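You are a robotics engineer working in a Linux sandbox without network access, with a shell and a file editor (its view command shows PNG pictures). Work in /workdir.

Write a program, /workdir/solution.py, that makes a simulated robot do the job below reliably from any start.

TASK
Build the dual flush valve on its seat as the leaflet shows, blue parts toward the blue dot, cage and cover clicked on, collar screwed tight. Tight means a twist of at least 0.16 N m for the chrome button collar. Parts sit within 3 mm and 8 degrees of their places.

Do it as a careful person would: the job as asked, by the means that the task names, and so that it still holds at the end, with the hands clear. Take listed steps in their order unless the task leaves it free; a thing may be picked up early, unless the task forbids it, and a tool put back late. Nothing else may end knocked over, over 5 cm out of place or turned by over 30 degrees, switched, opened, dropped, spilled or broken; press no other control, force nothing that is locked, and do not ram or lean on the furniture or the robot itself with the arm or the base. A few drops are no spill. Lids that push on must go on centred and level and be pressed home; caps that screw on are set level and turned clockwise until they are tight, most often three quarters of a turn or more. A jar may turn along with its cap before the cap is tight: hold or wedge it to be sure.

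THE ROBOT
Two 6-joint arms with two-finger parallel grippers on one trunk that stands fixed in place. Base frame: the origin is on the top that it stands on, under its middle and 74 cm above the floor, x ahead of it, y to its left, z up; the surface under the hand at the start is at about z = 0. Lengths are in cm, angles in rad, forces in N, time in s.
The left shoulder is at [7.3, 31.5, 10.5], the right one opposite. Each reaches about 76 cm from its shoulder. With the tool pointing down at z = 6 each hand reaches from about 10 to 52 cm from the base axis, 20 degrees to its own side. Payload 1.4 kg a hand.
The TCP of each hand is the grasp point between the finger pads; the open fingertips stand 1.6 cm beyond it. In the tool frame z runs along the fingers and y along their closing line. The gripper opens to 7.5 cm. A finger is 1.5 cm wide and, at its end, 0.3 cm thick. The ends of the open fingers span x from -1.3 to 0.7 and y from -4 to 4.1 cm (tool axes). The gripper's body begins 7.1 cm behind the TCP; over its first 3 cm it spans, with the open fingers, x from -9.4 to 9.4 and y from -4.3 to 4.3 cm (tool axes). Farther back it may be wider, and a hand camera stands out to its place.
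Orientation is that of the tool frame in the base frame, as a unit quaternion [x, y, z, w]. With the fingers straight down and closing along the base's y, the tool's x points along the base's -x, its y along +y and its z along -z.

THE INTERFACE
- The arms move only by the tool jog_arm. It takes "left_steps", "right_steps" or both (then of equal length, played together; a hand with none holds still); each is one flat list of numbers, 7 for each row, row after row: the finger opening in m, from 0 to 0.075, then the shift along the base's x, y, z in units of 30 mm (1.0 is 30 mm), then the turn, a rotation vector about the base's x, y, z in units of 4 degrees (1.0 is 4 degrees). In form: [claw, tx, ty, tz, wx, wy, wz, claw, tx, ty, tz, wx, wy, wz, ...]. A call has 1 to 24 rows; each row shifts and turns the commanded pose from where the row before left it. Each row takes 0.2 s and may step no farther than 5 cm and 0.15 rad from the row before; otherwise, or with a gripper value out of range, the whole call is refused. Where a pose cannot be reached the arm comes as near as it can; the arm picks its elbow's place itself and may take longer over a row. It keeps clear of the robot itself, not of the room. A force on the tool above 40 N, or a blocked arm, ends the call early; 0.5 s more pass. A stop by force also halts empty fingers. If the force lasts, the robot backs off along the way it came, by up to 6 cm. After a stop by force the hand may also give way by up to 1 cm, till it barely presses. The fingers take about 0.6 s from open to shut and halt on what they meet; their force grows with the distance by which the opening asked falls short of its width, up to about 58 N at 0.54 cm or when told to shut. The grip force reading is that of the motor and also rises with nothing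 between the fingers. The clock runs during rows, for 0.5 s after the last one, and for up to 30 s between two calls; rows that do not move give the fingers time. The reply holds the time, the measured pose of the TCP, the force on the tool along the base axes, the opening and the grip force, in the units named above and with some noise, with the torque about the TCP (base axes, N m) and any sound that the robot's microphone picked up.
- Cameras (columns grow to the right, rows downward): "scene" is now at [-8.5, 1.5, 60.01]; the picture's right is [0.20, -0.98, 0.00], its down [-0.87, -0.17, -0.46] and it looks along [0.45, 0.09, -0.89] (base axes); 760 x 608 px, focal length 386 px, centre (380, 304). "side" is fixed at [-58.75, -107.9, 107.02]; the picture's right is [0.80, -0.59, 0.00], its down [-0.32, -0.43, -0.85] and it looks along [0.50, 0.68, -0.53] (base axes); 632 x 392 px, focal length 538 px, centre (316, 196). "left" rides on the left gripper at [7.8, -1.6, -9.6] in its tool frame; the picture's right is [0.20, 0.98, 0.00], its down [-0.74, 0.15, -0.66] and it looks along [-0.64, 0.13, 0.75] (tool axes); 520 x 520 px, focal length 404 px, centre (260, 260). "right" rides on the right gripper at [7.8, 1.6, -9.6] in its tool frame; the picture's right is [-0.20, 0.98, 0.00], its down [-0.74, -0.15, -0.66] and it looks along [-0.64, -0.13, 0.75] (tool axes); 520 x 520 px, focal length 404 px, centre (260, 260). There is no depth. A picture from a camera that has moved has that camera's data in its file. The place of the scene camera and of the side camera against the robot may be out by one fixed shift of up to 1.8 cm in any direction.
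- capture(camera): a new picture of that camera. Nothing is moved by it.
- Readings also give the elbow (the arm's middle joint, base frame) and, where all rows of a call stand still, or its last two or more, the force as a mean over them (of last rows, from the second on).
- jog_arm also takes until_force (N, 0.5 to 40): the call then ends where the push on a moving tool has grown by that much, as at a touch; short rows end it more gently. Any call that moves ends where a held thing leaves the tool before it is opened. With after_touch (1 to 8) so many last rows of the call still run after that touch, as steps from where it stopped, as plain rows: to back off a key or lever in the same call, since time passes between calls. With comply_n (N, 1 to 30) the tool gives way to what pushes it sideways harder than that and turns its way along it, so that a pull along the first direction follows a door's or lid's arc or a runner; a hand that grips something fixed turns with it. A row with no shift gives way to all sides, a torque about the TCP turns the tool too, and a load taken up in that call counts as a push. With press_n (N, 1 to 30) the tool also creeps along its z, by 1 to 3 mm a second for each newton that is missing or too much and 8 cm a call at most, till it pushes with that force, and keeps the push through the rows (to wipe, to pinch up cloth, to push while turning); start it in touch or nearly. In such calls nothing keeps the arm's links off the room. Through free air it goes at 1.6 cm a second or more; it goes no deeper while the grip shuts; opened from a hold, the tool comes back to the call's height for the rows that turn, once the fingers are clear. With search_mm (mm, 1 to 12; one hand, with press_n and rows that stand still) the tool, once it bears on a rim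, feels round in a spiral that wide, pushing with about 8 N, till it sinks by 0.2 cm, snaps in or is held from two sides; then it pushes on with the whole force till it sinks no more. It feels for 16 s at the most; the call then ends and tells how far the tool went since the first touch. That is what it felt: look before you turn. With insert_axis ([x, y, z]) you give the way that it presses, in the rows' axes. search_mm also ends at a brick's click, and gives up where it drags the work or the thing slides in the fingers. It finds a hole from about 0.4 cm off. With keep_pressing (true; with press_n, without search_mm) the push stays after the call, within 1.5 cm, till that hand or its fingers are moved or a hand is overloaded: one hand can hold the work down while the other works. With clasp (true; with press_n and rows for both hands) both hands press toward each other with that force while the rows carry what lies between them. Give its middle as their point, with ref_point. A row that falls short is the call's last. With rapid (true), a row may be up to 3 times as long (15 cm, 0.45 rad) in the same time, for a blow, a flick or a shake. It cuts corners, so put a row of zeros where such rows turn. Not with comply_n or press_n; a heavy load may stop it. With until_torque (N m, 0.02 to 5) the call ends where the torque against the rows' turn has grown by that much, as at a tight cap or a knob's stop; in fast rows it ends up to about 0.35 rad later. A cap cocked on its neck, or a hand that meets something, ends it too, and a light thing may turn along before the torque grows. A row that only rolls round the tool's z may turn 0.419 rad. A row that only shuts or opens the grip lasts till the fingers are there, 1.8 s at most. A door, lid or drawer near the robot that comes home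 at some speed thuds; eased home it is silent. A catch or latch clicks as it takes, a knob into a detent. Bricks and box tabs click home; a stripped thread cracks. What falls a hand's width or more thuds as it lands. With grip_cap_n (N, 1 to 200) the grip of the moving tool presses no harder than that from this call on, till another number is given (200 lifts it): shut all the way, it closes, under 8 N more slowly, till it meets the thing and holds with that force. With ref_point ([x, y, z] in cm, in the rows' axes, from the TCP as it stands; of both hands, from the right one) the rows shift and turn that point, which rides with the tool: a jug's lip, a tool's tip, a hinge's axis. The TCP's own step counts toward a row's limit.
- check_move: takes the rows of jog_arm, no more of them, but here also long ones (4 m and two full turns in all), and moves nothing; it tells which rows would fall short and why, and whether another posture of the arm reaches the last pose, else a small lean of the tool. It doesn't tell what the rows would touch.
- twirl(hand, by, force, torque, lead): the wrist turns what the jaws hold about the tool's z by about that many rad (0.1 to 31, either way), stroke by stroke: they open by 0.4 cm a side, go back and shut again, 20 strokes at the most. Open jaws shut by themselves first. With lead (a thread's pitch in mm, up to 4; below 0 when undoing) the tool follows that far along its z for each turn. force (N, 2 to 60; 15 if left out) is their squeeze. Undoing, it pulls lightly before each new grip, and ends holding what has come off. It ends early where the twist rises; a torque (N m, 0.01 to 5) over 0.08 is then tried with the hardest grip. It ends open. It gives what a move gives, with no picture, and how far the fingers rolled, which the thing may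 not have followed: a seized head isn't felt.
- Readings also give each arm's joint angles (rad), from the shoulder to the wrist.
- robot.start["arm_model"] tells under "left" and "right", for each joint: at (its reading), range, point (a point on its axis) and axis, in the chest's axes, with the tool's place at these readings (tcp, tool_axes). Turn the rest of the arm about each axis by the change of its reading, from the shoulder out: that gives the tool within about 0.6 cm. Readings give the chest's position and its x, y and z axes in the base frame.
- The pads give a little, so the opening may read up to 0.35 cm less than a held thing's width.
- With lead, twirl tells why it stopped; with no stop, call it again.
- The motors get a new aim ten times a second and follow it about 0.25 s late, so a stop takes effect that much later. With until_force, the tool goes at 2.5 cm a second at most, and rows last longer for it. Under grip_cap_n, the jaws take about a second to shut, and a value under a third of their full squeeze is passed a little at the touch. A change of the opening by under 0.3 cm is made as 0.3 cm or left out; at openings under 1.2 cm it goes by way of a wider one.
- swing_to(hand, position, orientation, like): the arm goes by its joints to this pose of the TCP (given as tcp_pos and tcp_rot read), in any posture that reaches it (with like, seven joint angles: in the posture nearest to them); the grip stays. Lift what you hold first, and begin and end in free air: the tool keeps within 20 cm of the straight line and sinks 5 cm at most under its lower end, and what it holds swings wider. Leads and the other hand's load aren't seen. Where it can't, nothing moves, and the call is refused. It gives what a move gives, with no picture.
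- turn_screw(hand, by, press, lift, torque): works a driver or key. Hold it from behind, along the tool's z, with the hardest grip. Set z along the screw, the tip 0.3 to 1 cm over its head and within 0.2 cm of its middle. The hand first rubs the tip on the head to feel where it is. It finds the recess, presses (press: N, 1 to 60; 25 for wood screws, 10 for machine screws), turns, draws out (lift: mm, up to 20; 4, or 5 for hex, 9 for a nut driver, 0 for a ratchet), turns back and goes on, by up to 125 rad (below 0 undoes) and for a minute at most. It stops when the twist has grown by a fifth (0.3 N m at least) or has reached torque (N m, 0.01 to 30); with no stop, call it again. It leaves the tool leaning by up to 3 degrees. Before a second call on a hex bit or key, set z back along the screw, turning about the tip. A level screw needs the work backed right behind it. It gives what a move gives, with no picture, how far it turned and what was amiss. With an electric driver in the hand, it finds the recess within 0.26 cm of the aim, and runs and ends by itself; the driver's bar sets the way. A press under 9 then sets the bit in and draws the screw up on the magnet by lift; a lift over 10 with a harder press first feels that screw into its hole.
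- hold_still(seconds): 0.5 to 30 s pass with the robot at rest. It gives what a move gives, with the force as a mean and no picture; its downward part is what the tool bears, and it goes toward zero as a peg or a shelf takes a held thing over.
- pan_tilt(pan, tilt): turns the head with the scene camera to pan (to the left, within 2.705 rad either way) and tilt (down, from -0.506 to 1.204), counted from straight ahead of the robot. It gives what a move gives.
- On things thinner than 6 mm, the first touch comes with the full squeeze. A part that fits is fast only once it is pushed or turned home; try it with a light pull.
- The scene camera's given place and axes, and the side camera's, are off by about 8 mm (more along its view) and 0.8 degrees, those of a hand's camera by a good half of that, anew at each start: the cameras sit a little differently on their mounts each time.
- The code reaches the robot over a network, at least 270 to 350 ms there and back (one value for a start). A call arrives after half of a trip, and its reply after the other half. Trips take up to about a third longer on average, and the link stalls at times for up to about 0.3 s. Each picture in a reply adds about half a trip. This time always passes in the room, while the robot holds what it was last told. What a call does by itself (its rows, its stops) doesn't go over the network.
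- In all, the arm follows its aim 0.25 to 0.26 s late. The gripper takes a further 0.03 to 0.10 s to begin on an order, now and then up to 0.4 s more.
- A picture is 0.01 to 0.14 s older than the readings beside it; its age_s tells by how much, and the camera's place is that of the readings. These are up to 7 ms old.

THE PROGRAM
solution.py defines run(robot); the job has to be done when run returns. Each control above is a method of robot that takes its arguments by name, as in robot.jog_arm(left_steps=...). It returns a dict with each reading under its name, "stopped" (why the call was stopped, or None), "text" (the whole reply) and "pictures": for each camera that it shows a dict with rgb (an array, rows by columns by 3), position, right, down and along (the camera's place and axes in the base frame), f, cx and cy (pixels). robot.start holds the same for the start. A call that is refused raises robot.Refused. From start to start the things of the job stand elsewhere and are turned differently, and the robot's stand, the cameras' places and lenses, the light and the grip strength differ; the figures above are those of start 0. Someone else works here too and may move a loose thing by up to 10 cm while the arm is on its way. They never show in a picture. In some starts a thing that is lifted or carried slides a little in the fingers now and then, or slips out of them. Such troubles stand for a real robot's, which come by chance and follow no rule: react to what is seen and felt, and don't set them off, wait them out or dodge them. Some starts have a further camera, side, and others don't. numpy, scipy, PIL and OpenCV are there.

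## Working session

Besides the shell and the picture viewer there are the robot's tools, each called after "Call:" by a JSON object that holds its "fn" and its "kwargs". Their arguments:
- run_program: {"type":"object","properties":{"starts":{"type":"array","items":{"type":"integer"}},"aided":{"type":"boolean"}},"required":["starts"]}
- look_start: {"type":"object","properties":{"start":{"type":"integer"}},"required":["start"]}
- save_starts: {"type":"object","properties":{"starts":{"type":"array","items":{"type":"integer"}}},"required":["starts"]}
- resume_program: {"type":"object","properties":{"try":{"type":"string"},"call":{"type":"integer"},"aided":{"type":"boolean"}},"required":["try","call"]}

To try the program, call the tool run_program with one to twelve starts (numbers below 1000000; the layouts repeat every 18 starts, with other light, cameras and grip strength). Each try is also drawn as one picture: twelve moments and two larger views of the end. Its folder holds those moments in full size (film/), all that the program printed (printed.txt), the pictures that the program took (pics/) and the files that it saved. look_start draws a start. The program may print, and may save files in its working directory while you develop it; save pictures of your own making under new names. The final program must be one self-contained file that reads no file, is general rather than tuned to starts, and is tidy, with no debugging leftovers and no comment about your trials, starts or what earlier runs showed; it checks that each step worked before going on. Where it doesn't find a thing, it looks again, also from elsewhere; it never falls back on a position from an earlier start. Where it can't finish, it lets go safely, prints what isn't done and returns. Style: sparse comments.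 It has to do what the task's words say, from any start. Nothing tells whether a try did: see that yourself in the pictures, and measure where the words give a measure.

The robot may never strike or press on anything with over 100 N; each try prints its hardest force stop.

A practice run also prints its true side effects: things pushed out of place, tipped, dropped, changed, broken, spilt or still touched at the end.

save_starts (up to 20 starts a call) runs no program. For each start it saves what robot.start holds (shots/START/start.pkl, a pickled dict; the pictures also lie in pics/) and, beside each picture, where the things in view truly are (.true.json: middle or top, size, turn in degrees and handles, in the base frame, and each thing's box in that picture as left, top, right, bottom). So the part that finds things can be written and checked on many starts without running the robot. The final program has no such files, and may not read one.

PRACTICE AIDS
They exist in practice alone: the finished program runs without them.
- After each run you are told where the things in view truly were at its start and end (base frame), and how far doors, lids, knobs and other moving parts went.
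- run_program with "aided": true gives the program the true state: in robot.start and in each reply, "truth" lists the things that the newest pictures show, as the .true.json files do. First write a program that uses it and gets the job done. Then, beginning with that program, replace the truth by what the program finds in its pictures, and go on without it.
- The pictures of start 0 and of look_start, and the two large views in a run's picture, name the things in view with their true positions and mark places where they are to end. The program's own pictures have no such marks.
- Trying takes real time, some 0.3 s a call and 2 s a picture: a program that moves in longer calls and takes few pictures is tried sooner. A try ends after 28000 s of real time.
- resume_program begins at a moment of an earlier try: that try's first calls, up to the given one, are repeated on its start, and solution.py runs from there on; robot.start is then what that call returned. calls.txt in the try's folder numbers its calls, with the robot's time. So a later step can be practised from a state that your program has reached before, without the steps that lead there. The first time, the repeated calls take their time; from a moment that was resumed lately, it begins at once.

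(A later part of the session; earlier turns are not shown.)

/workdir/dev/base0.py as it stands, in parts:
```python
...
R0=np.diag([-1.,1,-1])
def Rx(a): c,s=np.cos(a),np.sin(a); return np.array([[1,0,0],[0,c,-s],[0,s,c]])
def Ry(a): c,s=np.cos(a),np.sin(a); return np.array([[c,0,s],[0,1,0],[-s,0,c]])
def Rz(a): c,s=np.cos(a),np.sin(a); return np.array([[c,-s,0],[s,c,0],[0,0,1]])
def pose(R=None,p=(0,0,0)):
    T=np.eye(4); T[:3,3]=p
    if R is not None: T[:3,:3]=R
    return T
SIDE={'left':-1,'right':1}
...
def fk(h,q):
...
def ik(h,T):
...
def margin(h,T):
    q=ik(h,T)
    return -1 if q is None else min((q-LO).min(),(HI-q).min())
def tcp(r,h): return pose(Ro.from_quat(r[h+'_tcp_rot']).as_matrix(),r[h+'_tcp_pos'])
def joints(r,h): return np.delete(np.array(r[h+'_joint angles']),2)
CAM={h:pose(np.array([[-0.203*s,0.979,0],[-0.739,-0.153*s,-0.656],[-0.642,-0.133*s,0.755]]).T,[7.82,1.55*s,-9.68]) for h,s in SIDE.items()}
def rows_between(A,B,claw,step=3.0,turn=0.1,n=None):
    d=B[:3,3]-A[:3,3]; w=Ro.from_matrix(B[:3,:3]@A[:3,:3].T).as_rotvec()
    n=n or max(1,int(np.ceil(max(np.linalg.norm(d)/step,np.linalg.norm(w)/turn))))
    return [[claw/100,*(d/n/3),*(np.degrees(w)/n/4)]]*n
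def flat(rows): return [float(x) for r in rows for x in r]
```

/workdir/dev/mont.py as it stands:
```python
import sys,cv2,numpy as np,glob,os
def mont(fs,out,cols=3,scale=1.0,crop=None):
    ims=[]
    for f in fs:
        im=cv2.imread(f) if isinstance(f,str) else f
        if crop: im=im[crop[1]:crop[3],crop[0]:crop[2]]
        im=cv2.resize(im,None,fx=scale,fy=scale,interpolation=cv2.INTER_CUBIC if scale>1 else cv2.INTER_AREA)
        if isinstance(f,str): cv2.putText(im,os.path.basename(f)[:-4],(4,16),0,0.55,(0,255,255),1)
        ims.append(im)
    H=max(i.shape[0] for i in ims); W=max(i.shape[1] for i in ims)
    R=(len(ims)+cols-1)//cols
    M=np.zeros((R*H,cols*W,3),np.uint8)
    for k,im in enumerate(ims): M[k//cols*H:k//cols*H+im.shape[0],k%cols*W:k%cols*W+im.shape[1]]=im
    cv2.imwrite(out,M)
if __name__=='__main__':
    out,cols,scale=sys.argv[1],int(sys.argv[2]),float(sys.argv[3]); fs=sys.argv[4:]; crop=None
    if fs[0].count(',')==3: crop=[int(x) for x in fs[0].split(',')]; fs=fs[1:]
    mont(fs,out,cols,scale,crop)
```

View /workdir/v/a.png

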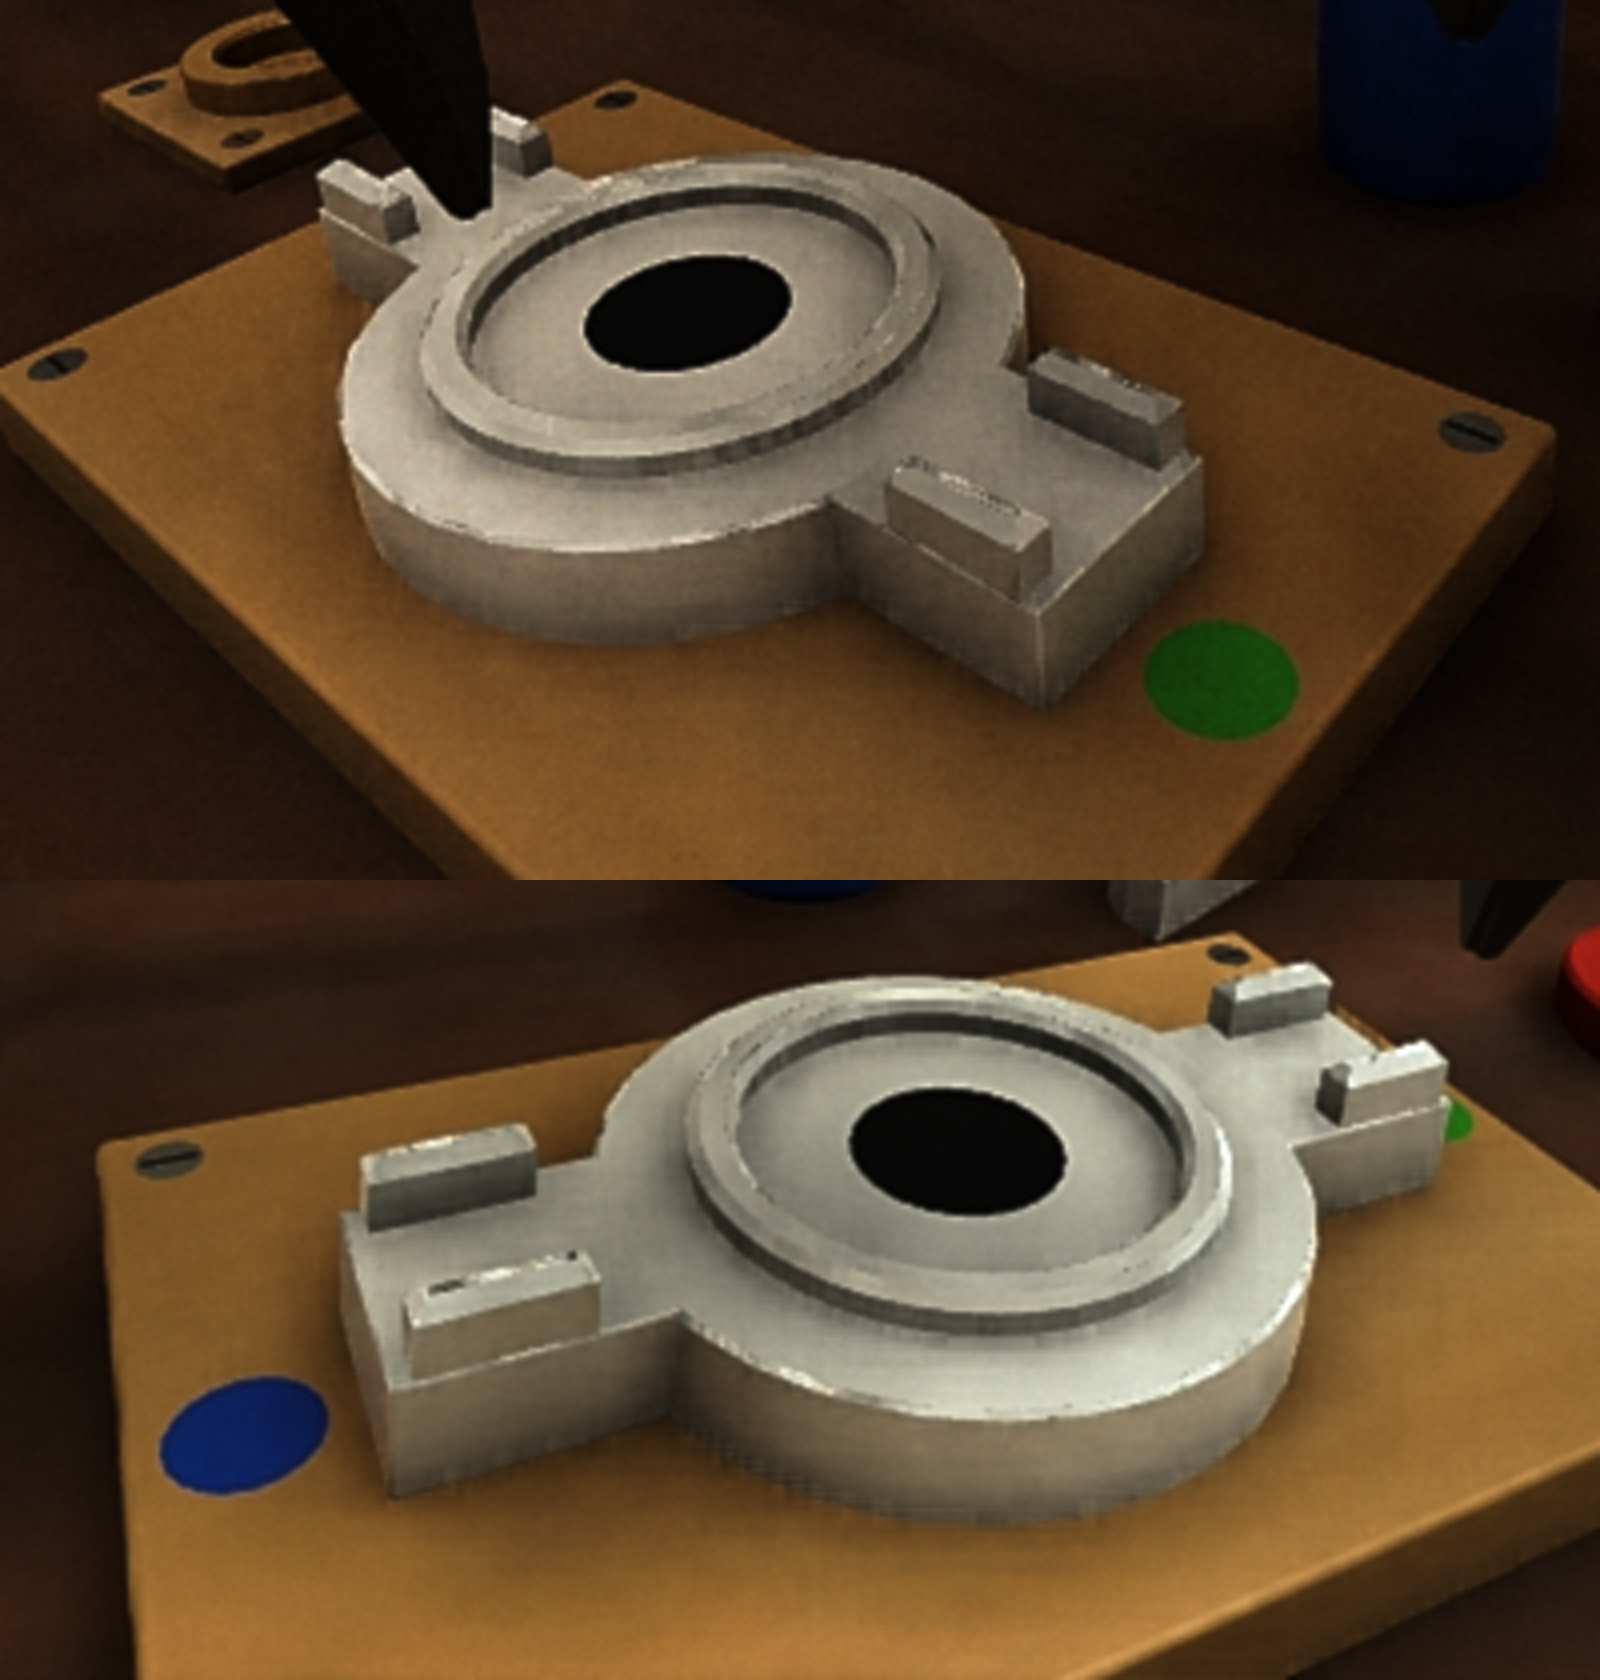

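```bash
cd /workdir; cat > dev/bot0.py <<'E'
LOG=[]
class Bot:
    def __init__(s,robot):
        s.r=robot; s.last=robot.start; s.cmd={h:tcp(s.last,h) for h in SIDE}; s.claw={h:7.5 for h in SIDE}; s.shots=[]
    def call(s,name,**k):
        r=getattr(s.r,name)(**k)
        LOG.append((name,k,{a:b for a,b in r.items() if a not in('pictures',)},{h:s.cmd[h].copy() for h in SIDE}))
        if 'left_tcp_pos' in r: s.last=r
        return r
    def snap(s,c,tag=None):
        r=s.call('capture',camera=c); p=r['pictures'][c]
        s.shots.append(dict(cam=c,pic=p,tag=tag,state={a:b for a,b in s.last.items() if a not in('pictures','arm_model','text')},cmd={h:s.cmd[h].copy() for h in SIDE},truth=r.get('truth')))
    def path(s,h,T):
        qa,qb=ik(h,s.cmd[h]),ik(h,T)
        n=max(1,int(np.ceil(max(np.abs(qb-qa).max()/0.09,np.linalg.norm(T[:3,3]-s.cmd[h][:3,3])/3))))
        rows=[];A=s.cmd[h]
        for i in range(1,n+1):
            B=fk(h,qa+(qb-qa)*i/n); rows+=rows_between(A,B,s.claw[h],4.5,0.14); A=B
        return rows
    def go(s,h,T,**k):
        rows=s.path(h,T); s.cmd[h]=T
        for i in range(0,len(rows),24):
            r=s.call('jog_arm',**{h+'_steps':flat(rows[i:i+24])},**k)
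            if r['stopped'] or 'out of reach' in r['text']:
                print('SHORT',r['stopped'],[l for l in r['text'].split('\n') if 'reach' in l]); s.cmd[h]=tcp(r,h); return False
        return True
    def save(s):
        pickle.dump(LOG,open('log.pkl','wb')); pickle.dump(s.shots,open('shots.pkl','wb'))
def look(h,P,az,tilt,d,row=130,col=260,side=0):
    R=Rz(np.radians(az))@Ry(-np.radians(tilt))@Rx(np.radians(side))@R0
    C=R@CAM[h][:3,:3]; v=np.array([(col-260)/403.7,(row-260)/403.7,1]); v/=np.linalg.norm(v)
    c=np.array(P)-C@v*d
    return pose(R,c-R@CAM[h][:3,3])
def camok(h,T):
    c=(T@CAM[h])[:3,3]
    return np.hypot(c[0]-6,c[1]+30*SIDE[h])>11 and np.hypot(c[0],c[1])>12 and c[2]>4
E
cat > dev/ex2.py <<'E'
def run(robot):
    b=Bot(robot); rng=np.random.default_rng(1)
    p=robot.start['pictures']['scene']
    seat=np.array([29.5,5,2])
    try:
      for h in ['left','right']:
        home=b.cmd[h].copy(); home[2,3]+=2; b.go(h,home)
        T=look(h,seat,-40 if h=='left' else 50,20,22); b.go(h,T); q0=ik(h,T)
        if h=='left':
          for k in list(range(0,11))+list(range(9,-11,-1))+list(range(-9,5)):
            b.go(h,fk(h,q0+k*0.004)); b.snap(h,'step')
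        n=0; cur=q0; c=[]
        while len(c)<45:
            az=rng.uniform(-120,120); T=look(h,seat,az,rng.uniform(-5,45),rng.uniform(20,45),rng.uniform(90,170),rng.uniform(180,340),rng.uniform(-20,20))
            if margin(h,T)<0.08 or not camok(h,T) or T[2,3]<12 or T[0,3]>38 or T[0,3]<15: continue
            c.append(T)
        while c:
            i=int(np.argmin([np.abs(ik(h,T)-ik(h,b.cmd[h])).max() for T in c])); T=c.pop(i)
            if b.go(h,T): b.snap(h,'cal')
        b.go(h,home)
    finally: b.save()
E
cat dev/base0.py dev/bot0.py dev/ex2.py > solution.py
```

```text
(no output)
```

Call:
{"fn": "run_program", "kwargs": {"starts": [5,23], "aided": true}}

```text
start 5: the program ran to its end; ended at 289 s after 277 calls; force stops 0; side effects: none; picture: runs/004_start5/film.png
truly, at the start (base frame, cm): red valve washer middle [29.5, -8.3, 0.5], turned -32.0 degrees; grey lift tube middle [13.0, 3.7, 3.9], turned 140.0 degrees; blue float middle [40.3, 3.4, 2.1], turned 32.0 degrees; green float middle [4.9, 15.2, 1.3], turned 127.0 degrees; blue push rod middle [22.3, -14.6, 2.5], turned -90.0 degrees; blue dotted button middle [42.7, 19.6, 1.1], turned 2.0 degrees; green push rod middle [22.3, -18.8, 2.5], turned -90.0 degrees; green dotted button middle [37.2, -2.9, 1.1], turned 23.0 degrees; valve cage middle [34.4, -25.9, 3.1], turned 137.0 degrees; grey valve cover middle [29.2, 44.0, 1.2], turned -106.0 degrees; chrome button collar middle [9.1, -14.8, 1.7], turned 143.0 degrees; valve leaflet middle [57.0, 7.7, 13.3], turned -84.0 degrees
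truly, at the end (base frame, cm): red valve washer middle [29.5, -8.3, 0.5], turned -32.0 degrees; grey lift tube middle [13.0, 3.7, 3.9], turned 140.0 degrees; blue float middle [40.3, 3.4, 2.1], turned 32.0 degrees; green float middle [4.9, 15.2, 1.3], turned 127.0 degrees; blue push rod middle [22.3, -14.6, 2.5], turned -90.0 degrees; blue dotted button middle [42.7, 19.6, 1.1], turned 2.0 degrees; green push rod middle [22.3, -18.8, 2.5], turned -90.0 degrees; green dotted button middle [37.2, -2.9, 1.1], turned 23.0 degrees; valve cage middle [34.4, -25.9, 3.1], turned 137.0 degrees; grey valve cover middle [29.2, 44.0, 1.2], turned -106.0 degrees; chrome button collar middle [9.1, -14.8, 1.7], turned 143.0 degrees; valve leaflet middle [57.0, 7.7, 13.3], turned -84.0 degrees

start 23: the program ran to its end; ended at 289 s after 277 calls; force stops 0; side effects: none; picture: runs/004_start23/film.png
truly, at the start (base frame, cm): red valve washer middle [29.5, -8.3, 0.5], turned -32.0 degrees; grey lift tube middle [13.0, 3.7, 3.9], turned 140.0 degrees; blue float middle [40.3, 3.4, 2.1], turned 32.0 degrees; green float middle [4.9, 15.2, 1.3], turned 127.0 degrees; blue push rod middle [22.3, -14.6, 2.5], turned -90.0 degrees; blue dotted button middle [42.7, 19.6, 1.1], turned 2.0 degrees; green push rod middle [22.3, -18.8, 2.5], turned -90.0 degrees; green dotted button middle [37.2, -2.9, 1.1], turned 23.0 degrees; valve cage middle [34.4, -25.9, 3.1], turned 137.0 degrees; grey valve cover middle [29.2, 44.0, 1.2], turned -106.0 degrees; chrome button collar middle [9.1, -14.8, 1.7], turned 143.0 degrees; valve leaflet middle [57.0, 7.7, 13.3], turned -84.0 degrees
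truly, at the end (base frame, cm): red valve washer middle [29.5, -8.3, 0.5], turned -32.0 degrees; grey lift tube middle [13.0, 3.7, 3.9], turned 140.0 degrees; blue float middle [40.3, 3.4, 2.1], turned 32.0 degrees; green float middle [4.9, 15.2, 1.3], turned 127.0 degrees; blue push rod middle [22.3, -14.6, 2.5], turned -90.0 degrees; blue dotted button middle [42.7, 19.6, 1.1], turned 2.0 degrees; green push rod middle [22.3, -18.8, 2.5], turned -90.0 degrees; green dotted button middle [37.2, -2.9, 1.1], turned 23.0 degrees; valve cage middle [34.4, -25.9, 3.1], turned 137.0 degrees; grey valve cover middle [29.2, 44.0, 1.2], turned -106.0 degrees; chrome button collar middle [9.1, -14.8, 1.7], turned 143.0 degrees; valve leaflet middle [57.0, 7.7, 13.3], turned -84.0 degrees
```

```bash
cd /workdir; df -h . | tail -1; du -sh runs/004*; cat runs/004_start5/printed.txt | head; cd dev; cat > t3.py <<'E'
from base0 import *
for run in ['004_start5','004_start23']:
  S=pickle.load(open(f'../runs/{run}/shots.pkl','rb'))
  st=[s for s in S if s['tag']=='step']; q0=ik('left',st[0]['cmd']['left'])
  for s in (st if run=='004_start5' else st[::4]):
    print(f"{(ik('left',s['cmd']['left'])-q0)[0]*1000:5.0f}",np.round((joints(s['state'],'left')-q0)*1000).astype(int),np.round((ik('left',tcp(s['state'],'left'))-q0)*1000,1),s['state']['left_wrist_force'],s['state']['left_wrist_torque'])
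E
python3 t3.py
```

```text
/dev/vda        252G  1.8G   80G   3% /
157M	runs/004_start23
160M	runs/004_start5
    0 [ -2  17 -10  11 -13  -4] [ -3.2  16.4 -10.3  11.3 -12.2  -4.4] [1.2, -1.1, 1.0] [0.0, 0.04, -0.01]
    4 [-1 11  2  7 -4 -2] [-1.2 12.8  1.   7.6 -4.2 -1.1] [1.6, -0.6, 0.6] [-0.01, 0.04, -0.02]
    8 [ 6 11  4  7  1  7] [ 7.4 11.9  4.4  7.3  2.3  8.4] [2.3, -2.4, 1.1] [-0.01, 0.02, 0.03]
   12 [ 8 11 13  7  1  7] [ 7.5  9.6 14.5  6.1  1.   7.7] [2.6, -0.3, -0.5] [-0.04, 0.0, -0.03]
   16 [13 11 13  9  5 14] [13.3 11.5 13.   9.6  5.3 13. ] [1.4, -1.6, 1.6] [-0.05, 0.01, 0.0]
   20 [17 11 18 11 12 14] [17.2 11.  18.4 10.6 12.2 14. ] [1.3, -0.2, 1.2] [-0.03, 0.03, -0.05]
   24 [17 17 20 14 12 19] [16.5 16.8 17.9 15.   9.6 18.5] [0.5, -0.1, 0.3] [-0.02, 0.01, -0.05]
   28 [20 20 21 20 15 17] [21.  19.7 21.6 18.8 16.  18.6] [-0.6, 0.8, 0.0] [-0.04, 0.02, -0.02]
   32 [26 25 27 23 20 26] [26.4 25.8 26.6 22.1 21.6 27.1] [0.4, -0.7, -0.2] [-0.05, 0.05, -0.05]
   36 [29 32 28 27 20 28] [28.2 32.2 27.9 27.9 20.9 25.7] [-0.9, 1.4, 1.0] [-0.05, 0.03, -0.03]
   40 [38 34 32 30 33 38] [37.5 33.7 32.4 30.5 33.1 38.1] [0.6, 1.1, 1.9] [-0.02, 0.04, -0.01]
   36 [38 34 32 30 33 36] [38.4 34.5 32.4 30.8 34.7 37. ] [-0.1, 1.0, -0.7] [-0.02, 0.0, -0.01]
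   32 [33 34 32 30 31 35] [32.2 35.  31.8 31.1 30.8 33.2] [0.3, -0.7, 0.3] [0.02, -0.03, -0.02]
   28 [33 34 32 30 33 35] [31.9 33.5 33.  29.6 31.9 34.6] [-0.1, -0.2, 0.0] [0.02, -0.01, 0.0]
   24 [29 34 30 30 29 31] [29.7 34.2 29.3 29.7 30.7 32.4] [-0.6, -0.9, -0.7] [-0.01, -0.02, 0.06]
   20 [24 34 27 30 29 28] [25.2 33.3 27.3 28.8 31.5 27.7] [-1.7, 0.2, -0.8] [-0.03, -0.05, 0.05]
   16 [20 32 23 27 27 24] [20.1 31.6 23.9 27.1 27.2 24.8] [-0.5, 0.0, -1.3] [0.03, -0.04, 0.0]
   12 [17 24 21 20 20 17] [15.5 24.4 19.7 21.4 20.8 15.2] [-0.7, -1.3, -1.0] [0.03, -0.01, -0.03]
    8 [12 20 16 13 20 12] [11.9 20.  17.  12.  19.7 12.3] [1.2, -1.4, -0.4] [0.04, 0.02, 0.06]
    4 [ 6 18 14 13 12  7] [ 7.4 16.4 16.7 11.1 13.8  6.7] [-0.6, 0.2, -0.9] [0.05, 0.0, 0.04]
    0 [ 3 13  9  9  6  1] [ 2.7 13.3  8.9  8.5  5.6  1.5] [-0.4, -2.8, 0.7] [0.07, 0.0, 0.04]
   -4 [ 3 11  6  6  8  3] [ 1.6 10.8  5.5  4.6  8.5  1.5] [-0.6, -0.1, -2.2] [0.03, -0.02, 0.02]
   -8 [-2  3  2  0  3 -2] [-2.   3.6  0.5  1.2  4.5 -0.6] [-1.2, -0.2, -1.4] [0.0, -0.01, 0.04]
  -12 [-7 -1 -1 -7 -2 -9] [-9.4 -0.6 -0.8 -5.6 -3.5 -9.6] [0.7, -1.6, 0.0] [0.05, 0.05, 0.03]
  -16 [ -9  -3  -3  -7  -2 -11] [ -9.9  -3.5  -3.6  -6.4  -2.8 -11. ] [-0.4, 0.2, -1.2] [0.01, -0.02, 0.04]
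  -20 [-20 -10  -7 -13 -13 -18] [-19.4  -9.7  -7.2 -12.4 -13.7 -17.7] [-0.2, -0.4, -0.5] [0.04, 0.05, 0.04]
  -24 [-20 -11 -14 -13 -13 -21] [-21.1 -12.6 -13.1 -14.5 -13.8 -22.2] [-0.4, 0.6, -1.1] [0.02, 0.03, 0.01]
  -28 [-25 -13 -19 -19 -18 -27] [-24.6 -12.8 -19.9 -18.  -17.1 -26.7] [1.0, -1.7, 0.0] [0.05, 0.03, 0.01]
  -32 [-34 -18 -24 -22 -29 -34] [-33.  -19.8 -22.1 -23.6 -26.3 -32.2] [-0.1, -1.3, -1.4] [0.07, 0.01, 0.04]
  -36 [-32 -24 -31 -24 -29 -35] [-31.9 -22.  -32.  -23.4 -27.8 -36.1] [1.4, -2.9, 1.2] [0.06, 0.0, 0.05]
  -40 [-35 -25 -33 -27 -27 -34] [-34.  -26.2 -32.1 -29.1 -25.3 -35.1] [-0.5, -0.6, -1.9] [0.02, -0.04, 0.06]
  -36 [-34 -29 -33 -33 -29 -35] [-34.6 -29.6 -31.1 -34.1 -26.6 -36.2] [-0.2, -1.2, 0.6] [0.04, -0.04, -0.04]
  -32 [-32 -31 -33 -31 -27 -35] [-32.6 -29.9 -32.  -32.7 -26.2 -36.2] [1.1, -1.9, 1.7] [-0.01, 0.02, 0.01]
  -28 [-30 -31 -31 -31 -27 -35] [-30.3 -29.4 -32.6 -30.7 -26.5 -35.7] [0.1, 0.0, 1.3] [0.02, -0.04, -0.03]
  -24 [-27 -29 -29 -31 -23 -30] [-28.1 -28.2 -30.9 -28.9 -25.  -31.1] [-0.1, 2.0, -0.3] [-0.07, -0.04, -0.06]
  -20 [-25 -25 -29 -27 -25 -30] [-26.3 -25.6 -28.8 -27.4 -25.1 -29.2] [0.4, 0.7, -0.8] [-0.01, -0.04, 0.0]
  -16 [-21 -25 -19 -27 -23 -21] [-22.8 -25.4 -19.9 -26.2 -25.7 -22.1] [0.7, 0.5, 0.5] [-0.03, 0.0, -0.02]
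  -12 [-16 -17 -15 -15 -22 -16] [-15.1 -15.4 -17.5 -13.7 -19.5 -15.9] [-2.0, 2.3, -0.1] [-0.08, -0.03, -0.05]
   -8 [-13 -17 -10 -17 -20 -13] [-12.6 -16.5 -10.9 -15.3 -20.2 -12.5] [1.7, -0.3, 1.6] [-0.02, 0.02, -0.04]
   -4 [ -7 -15  -7 -15 -13  -9] [ -8.2 -16.2  -5.9 -15.1 -12.5  -9.4] [1.9, -1.0, 1.2] [0.0, -0.01, 0.0]
    0 [ -2 -15  -3 -12  -4   0] [ -1.1 -14.1  -3.5 -11.   -2.2   0.3] [0.5, 0.6, 0.4] [-0.05, -0.03, -0.05]
    4 [ -1 -10  -1  -8  -4  -2] [ -1.3 -10.2  -0.8  -9.2  -4.9  -2.3] [0.4, -0.4, 0.9] [-0.04, 0.01, 0.0]
    8 [ 1 -3  6 -5 -2  1] [ 0.4 -2.5  6.1 -4.9 -2.9  0.3] [-0.2, 1.7, -1.1] [-0.1, 0.01, -0.04]
   12 [10  3  7  0  1  5] [10.   3.3  5.6  1.1  2.8  5.3] [0.5, -0.4, 1.3] [0.0, 0.0, -0.05]
   16 [13  6 11  4  8  8] [13.5  6.8 10.6  3.9  7.2  9.1] [1.5, -0.1, 0.9] [-0.01, -0.02, -0.08]
    0 [ -1  15 -14  16  -9  -2] [ -1.8  15.3 -12.9  16.  -10.   -3.4] [1.3, -1.7, 0.4] [0.03, -0.01, 0.0]
   16 [10 15  7 14  1 10] [ 9.9 15.2  8.2 14.1  2.4 10.1] [0.9, -0.7, 1.6] [0.02, 0.01, -0.02]
   32 [27 20 23 23 19 26] [26.4 19.4 24.4 22.2 19.1 24.5] [0.0, 0.9, 1.1] [-0.05, 0.01, -0.06]
   32 [31 34 28 34 24 36] [30.2 34.2 28.9 33.6 24.4 34.6] [0.0, -1.6, -0.2] [0.05, -0.04, 0.03]
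   16 [20 32 21 28 22 22] [20.2 31.2 21.6 27.6 23.2 20.9] [0.0, 0.4, -1.7] [0.03, -0.02, 0.02]
    0 [ 3 15  4  9  8  5] [ 2.9 14.5  4.1  9.7 10.   5.4] [-0.6, 0.2, -0.6] [0.01, -0.06, 0.03]
  -16 [-14  -4  -8  -5  -9 -14] [-15.3  -5.6  -6.8  -5.8  -9.  -15.4] [-0.8, -0.8, -1.1] [0.05, -0.02, 0.01]
  -32 [-28 -20 -26 -22 -22 -28] [-29.5 -20.  -24.5 -21.8 -22.2 -29.5] [-1.2, 0.3, -1.9] [0.0, -0.02, 0.02]
  -32 [-35 -25 -38 -27 -32 -37] [-35.3 -24.3 -39.1 -26.9 -31.7 -37.6] [-0.2, -0.2, -1.8] [-0.01, -0.03, 0.01]
  -16 [-21 -20 -31 -19 -27 -21] [-22.  -20.5 -30.4 -18.8 -26.2 -21.2] [-0.8, -0.1, 0.6] [-0.02, 0.0, -0.02]
    0 [ -2  -4 -12 -10 -11  -4] [ -1.8  -5.5 -11.9 -10.4 -10.2  -2.6] [-0.3, 0.9, 0.7] [-0.02, -0.01, -0.05]
   16 [10 13  7  6  3 14] [ 9.4 12.7  6.1  6.9  2.4 13.1] [-0.2, 1.1, 0.1] [-0.04, 0.0, -0.01]
```

```bash
cd /workdir; ls -l --time-style=full-iso runs/004_start5/pics/00[01]*.png runs/004_start23/pics/00[01]*.png | cut -c25- | head -4;  ls -ld --time-style=full-iso runs/004*/* | cut -c25-; cat > dev/ex3.py <<'E'
def run(robot):
    b=Bot(robot)
    tr={t['name']:t for t in robot.start['truth']}
    plan={'left':['grey lift tube','blue dotted button','grey valve cover','red valve washer','blue float'],'right':['green float','valve cage','chrome button collar','green dotted button']}
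    try:
      for h in plan:
        home=b.cmd[h].copy(); home[2,3]+=3; b.go(h,home)
        for n in plan[h]:
            if n not in tr: continue
            P=np.array(tr[n]['centre']); rad=np.degrees(np.arctan2(P[1]+30*SIDE[h],P[0]-6))
            big=n=='valve cage'
            views=[(0,0,15),(-60,0,15),(60,0,15),(0,20,15),(-45,25,16),(45,25,16),(0,38,17),(0,-15,16)]
            if big: views+=[(100,0,15),(-100,0,15),(-70,30,16),(70,30,16)]
            for az,tilt,d in views:
                T=look(h,P,rad+az,tilt,d+(7 if big else 4 if 'tube' in n else 2 if 'cover' in n else 0),row=115)
                if margin(h,T)<0.03 or not camok(h,T) or T[2,3]<4.5 or T[0,3]>47: continue
                up=T.copy(); up[2,3]=max(T[2,3],11)
                if margin(h,up)<0.02: up=T
                u0=b.cmd[h].copy(); u0[2,3]=max(u0[2,3],11)
                if margin(h,u0)>0.02 and u0[2,3]>b.cmd[h][2,3]+1: b.go(h,u0)
                if b.go(h,up) and (up[2,3]==T[2,3] or b.go(h,T)): b.snap(h,n)
        u0=b.cmd[h].copy(); u0[2,3]=12
        if margin(h,u0)>0.02: b.go(h,u0)
        b.go(h,home)
    finally: b.save()
E
cat dev/base0.py dev/bot0.py dev/ex3.py > solution.py
```

```text
 284752 1970-01-01 00:00:00.000000000 +0000 runs/004_start23/pics/000_left.png
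 287646 1970-01-01 00:00:00.000000000 +0000 runs/004_start23/pics/000_right.png
 715580 1970-01-01 00:00:00.000000000 +0000 runs/004_start23/pics/000_scene.png
 402093 1970-01-01 00:00:00.000000000 +0000 runs/004_start23/pics/000_side.png
      5304 1970-01-01 00:00:00.000000000 +0000 runs/004_start23/calls.txt
      4096 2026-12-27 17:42:22.788440429 +0000 runs/004_start23/film
   1277454 1970-01-01 00:00:00.000000000 +0000 runs/004_start23/film.png
    903630 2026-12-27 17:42:14.272440118 +0000 runs/004_start23/log.pkl
     12288 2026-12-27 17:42:13.164119846 +0000 runs/004_start23/pics
         0 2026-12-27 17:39:43.751933442 +0000 runs/004_start23/printed.txt
 110237177 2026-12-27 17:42:14.336440120 +0000 runs/004_start23/shots.pkl
      5101 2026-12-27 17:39:43.387330374 +0000 runs/004_start23/solution.py
      5304 1970-01-01 00:00:00.000000000 +0000 runs/004_start5/calls.txt
      4096 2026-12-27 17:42:20.388440341 +0000 runs/004_start5/film
   1189060 1970-01-01 00:00:00.000000000 +0000 runs/004_start5/film.png
    903862 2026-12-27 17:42:11.576440019 +0000 runs/004_start5/log.pkl
     12288 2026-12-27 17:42:10.478382326 +0000 runs/004_start5/pics
         0 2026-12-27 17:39:41.563887162 +0000 runs/004_start5/printed.txt
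 110237177 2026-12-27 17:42:11.868440030 +0000 runs/004_start5/shots.pkl
      5101 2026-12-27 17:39:41.202993094 +0000 runs/004_start5/solution.py
```

Call:
{"fn": "run_program", "kwargs": {"starts": [13,10], "aided": true}}

```text
start 13: the program ran to its end; ended at 278 s after 156 calls; force stops 0; side effects: none; picture: runs/005_start13/film.png
truly, at the start (base frame, cm): red valve washer middle [22.0, 2.4, 0.5], turned 131.0 degrees; grey lift tube middle [20.3, 10.1, 3.9], turned 5.0 degrees; blue float middle [47.7, 33.9, 2.1], turned 142.0 degrees; green float middle [45.9, -21.3, 1.3], turned 31.0 degrees; blue push rod middle [27.3, -19.6, 2.5], turned -90.0 degrees; blue dotted button middle [41.8, 19.7, 1.1], turned 168.0 degrees; green push rod middle [27.3, -23.8, 2.5], turned -90.0 degrees; green dotted button middle [57.5, -20.6, 1.1], turned 61.0 degrees; valve cage middle [13.9, -16.6, 3.1], turned 24.0 degrees; grey valve cover middle [30.0, 26.5, 1.2], turned 42.0 degrees; chrome button collar middle [35.5, -30.7, 1.7], turned 11.0 degrees; valve leaflet middle [58.8, 6.3, 13.3], turned -85.0 degrees
truly, at the end (base frame, cm): red valve washer middle [22.0, 2.4, 0.5], turned 131.0 degrees; grey lift tube middle [20.3, 10.1, 3.9], turned 5.0 degrees; blue float middle [47.7, 33.9, 2.1], turned 142.0 degrees; green float middle [45.9, -21.3, 1.3], turned 31.0 degrees; blue push rod middle [27.3, -19.6, 2.5], turned -90.0 degrees; blue dotted button middle [41.8, 19.7, 1.1], turned 168.0 degrees; green push rod middle [27.3, -23.8, 2.5], turned -90.0 degrees; green dotted button middle [57.5, -20.6, 1.1], turned 61.0 degrees; valve cage middle [13.9, -16.6, 3.1], turned 24.0 degrees; grey valve cover middle [30.0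, 26.5, 1.2], turned 42.0 degrees; chrome button collar middle [35.5, -30.7, 1.7], turned 11.0 degrees; valve leaflet middle [59.2, 6.4, 13.3], turned -85.0 degrees
SHORT None ['left hand out of reach, approached as far as the arm can: row 2 (row 2: joint 4 at its end (1 is at the shoulder); short by 0.7 cm and 0.0 rad)']
SHORT None ['left hand out of reach, approached as far as the arm can: row 12 (row 12: joint 4 at its end (1 is at the shoulder); short by 0.5 cm and 0.035 rad)']
SHORT None ['right hand out of reach, approached as far as the arm can: row 2 (row 2: joint 4 at its end (1 is at the shoulder); short by 0.9 cm and 0.0 rad)']
SHORT None ['right hand out of reach, approached as far as the arm can: row 3 (row 3: joint 4 at its end (1 is at the shoulder); short by 1.9 cm and 0.035 rad)']

start 10: the program ran to its end; ended at 357 s after 211 calls; force stops 0; side effects: none; picture: runs/005_start10/film.png
truly, at the start (base frame, cm): red valve washer middle [25.2, 13.3, 0.5], turned 123.0 degrees; grey lift tube middle [14.2, 15.2, 3.9], turned 76.0 degrees; blue float middle [21.3, 23.2, 2.1], turned -125.0 degrees; green float middle [30.2, -32.0, 1.3], turned -85.0 degrees; blue push rod middle [27.3, -19.6, 2.5], turned -90.0 degrees; blue dotted button middle [43.8, 16.3, 1.1], turned -6.0 degrees; green push rod middle [27.3, -23.8, 2.5], turned -90.0 degrees; green dotted button middle [38.1, -20.4, 1.1], turned -8.0 degrees; valve cage middle [13.7, -4.0, 3.1], turned -136.0 degrees; grey valve cover middle [38.7, 35.2, 1.2], turned 153.0 degrees; chrome button collar middle [30.0, -12.3, 1.7], turned -173.0 degrees; valve leaflet middle [59.1, -5.3, 13.3], turned -93.0 degrees
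truly, at the end (base frame, cm): red valve washer middle [25.2, 13.3, 0.5], turned 123.0 degrees; grey lift tube middle [14.2, 15.2, 3.9], turned 76.0 degrees; blue float middle [21.3, 23.2, 2.1], turned -125.0 degrees; green float middle [30.2, -32.0, 1.3], turned -85.0 degrees; blue push rod middle [27.3, -19.6, 2.5], turned -90.0 degrees; blue dotted button middle [46.2, 8.3, 1.1], turned -5.0 degrees; green push rod middle [27.3, -23.8, 2.5], turned -90.0 degrees; green dotted button middle [38.1, -20.4, 1.1], turned -8.0 degrees; valve cage middle [13.7, -4.0, 3.1], turned -136.0 degrees; grey valve cover middle [38.7, 35.2, 1.2], turned 153.0 degrees; chrome button collar middle [30.0, -12.3, 1.7], turned -173.0 degrees; valve leaflet middle [59.2, -5.5, 13.3], turned -93.0 degrees
SHORT None ['right hand out of reach, approached as far as the arm can: row 2 (row 2: joint 4 at its end (1 is at the shoulder); short by 0.7 cm and 0.0 rad)']
SHORT None ['right hand out of reach, approached as far as the arm can: row 12 (row 12: joint 4 at its end (1 is at the shoulder); short by 0.4 cm and 0.035 rad)']
```

```bash
cd /workdir; cat > dev/show.py <<'E'
import sys,pickle,cv2,numpy as np
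from mont import mont
def crops(run,tag,maxn=6,size=200,scale=2):
    S=pickle.load(open(f'/workdir/runs/{run}/shots.pkl','rb')); out=[]
    for i,s in enumerate(S):
        if s['tag']!=tag: continue
        p=s['pic']; t=[t for t in s['truth'] if t['name']==tag]
        if not t: continue
        d=np.array(t[0]['centre'])-p['position']; u=260+p['f']*(d@p['right'])/(d@p['along']); v=260+p['f']*(d@p['down'])/(d@p['along'])
        x=int(np.clip(u-size/2,0,520-size)); y=int(np.clip(v-size/2-10,0,520-size))
        im=cv2.resize(p['rgb'][y:y+size,x:x+size][::-1,::-1,::-1],None,fx=scale,fy=scale,interpolation=cv2.INTER_CUBIC); cv2.putText(im,str(i),(4,16),0,0.55,(0,255,255),1); out.append(im)
    return out
E
cd dev; python3 -c "
from show import *
r='005_start10'
a=[]
for n in ['grey lift tube','chrome button collar','green dotted button','green float']:
    c=crops(r,n,size=220,scale=1.8); print(len(c)); a+=[c[0]]+c[-4:]
mont(a,'../v/a.png',5)
a=crops(r,'grey valve cover',size=330,scale=2)[-3:]+crops('005_start13','grey valve cover',size=330,scale=2)[-3:]
mont(a,'../v/b.png',3)
"
```

```text
4
8
7
7
```

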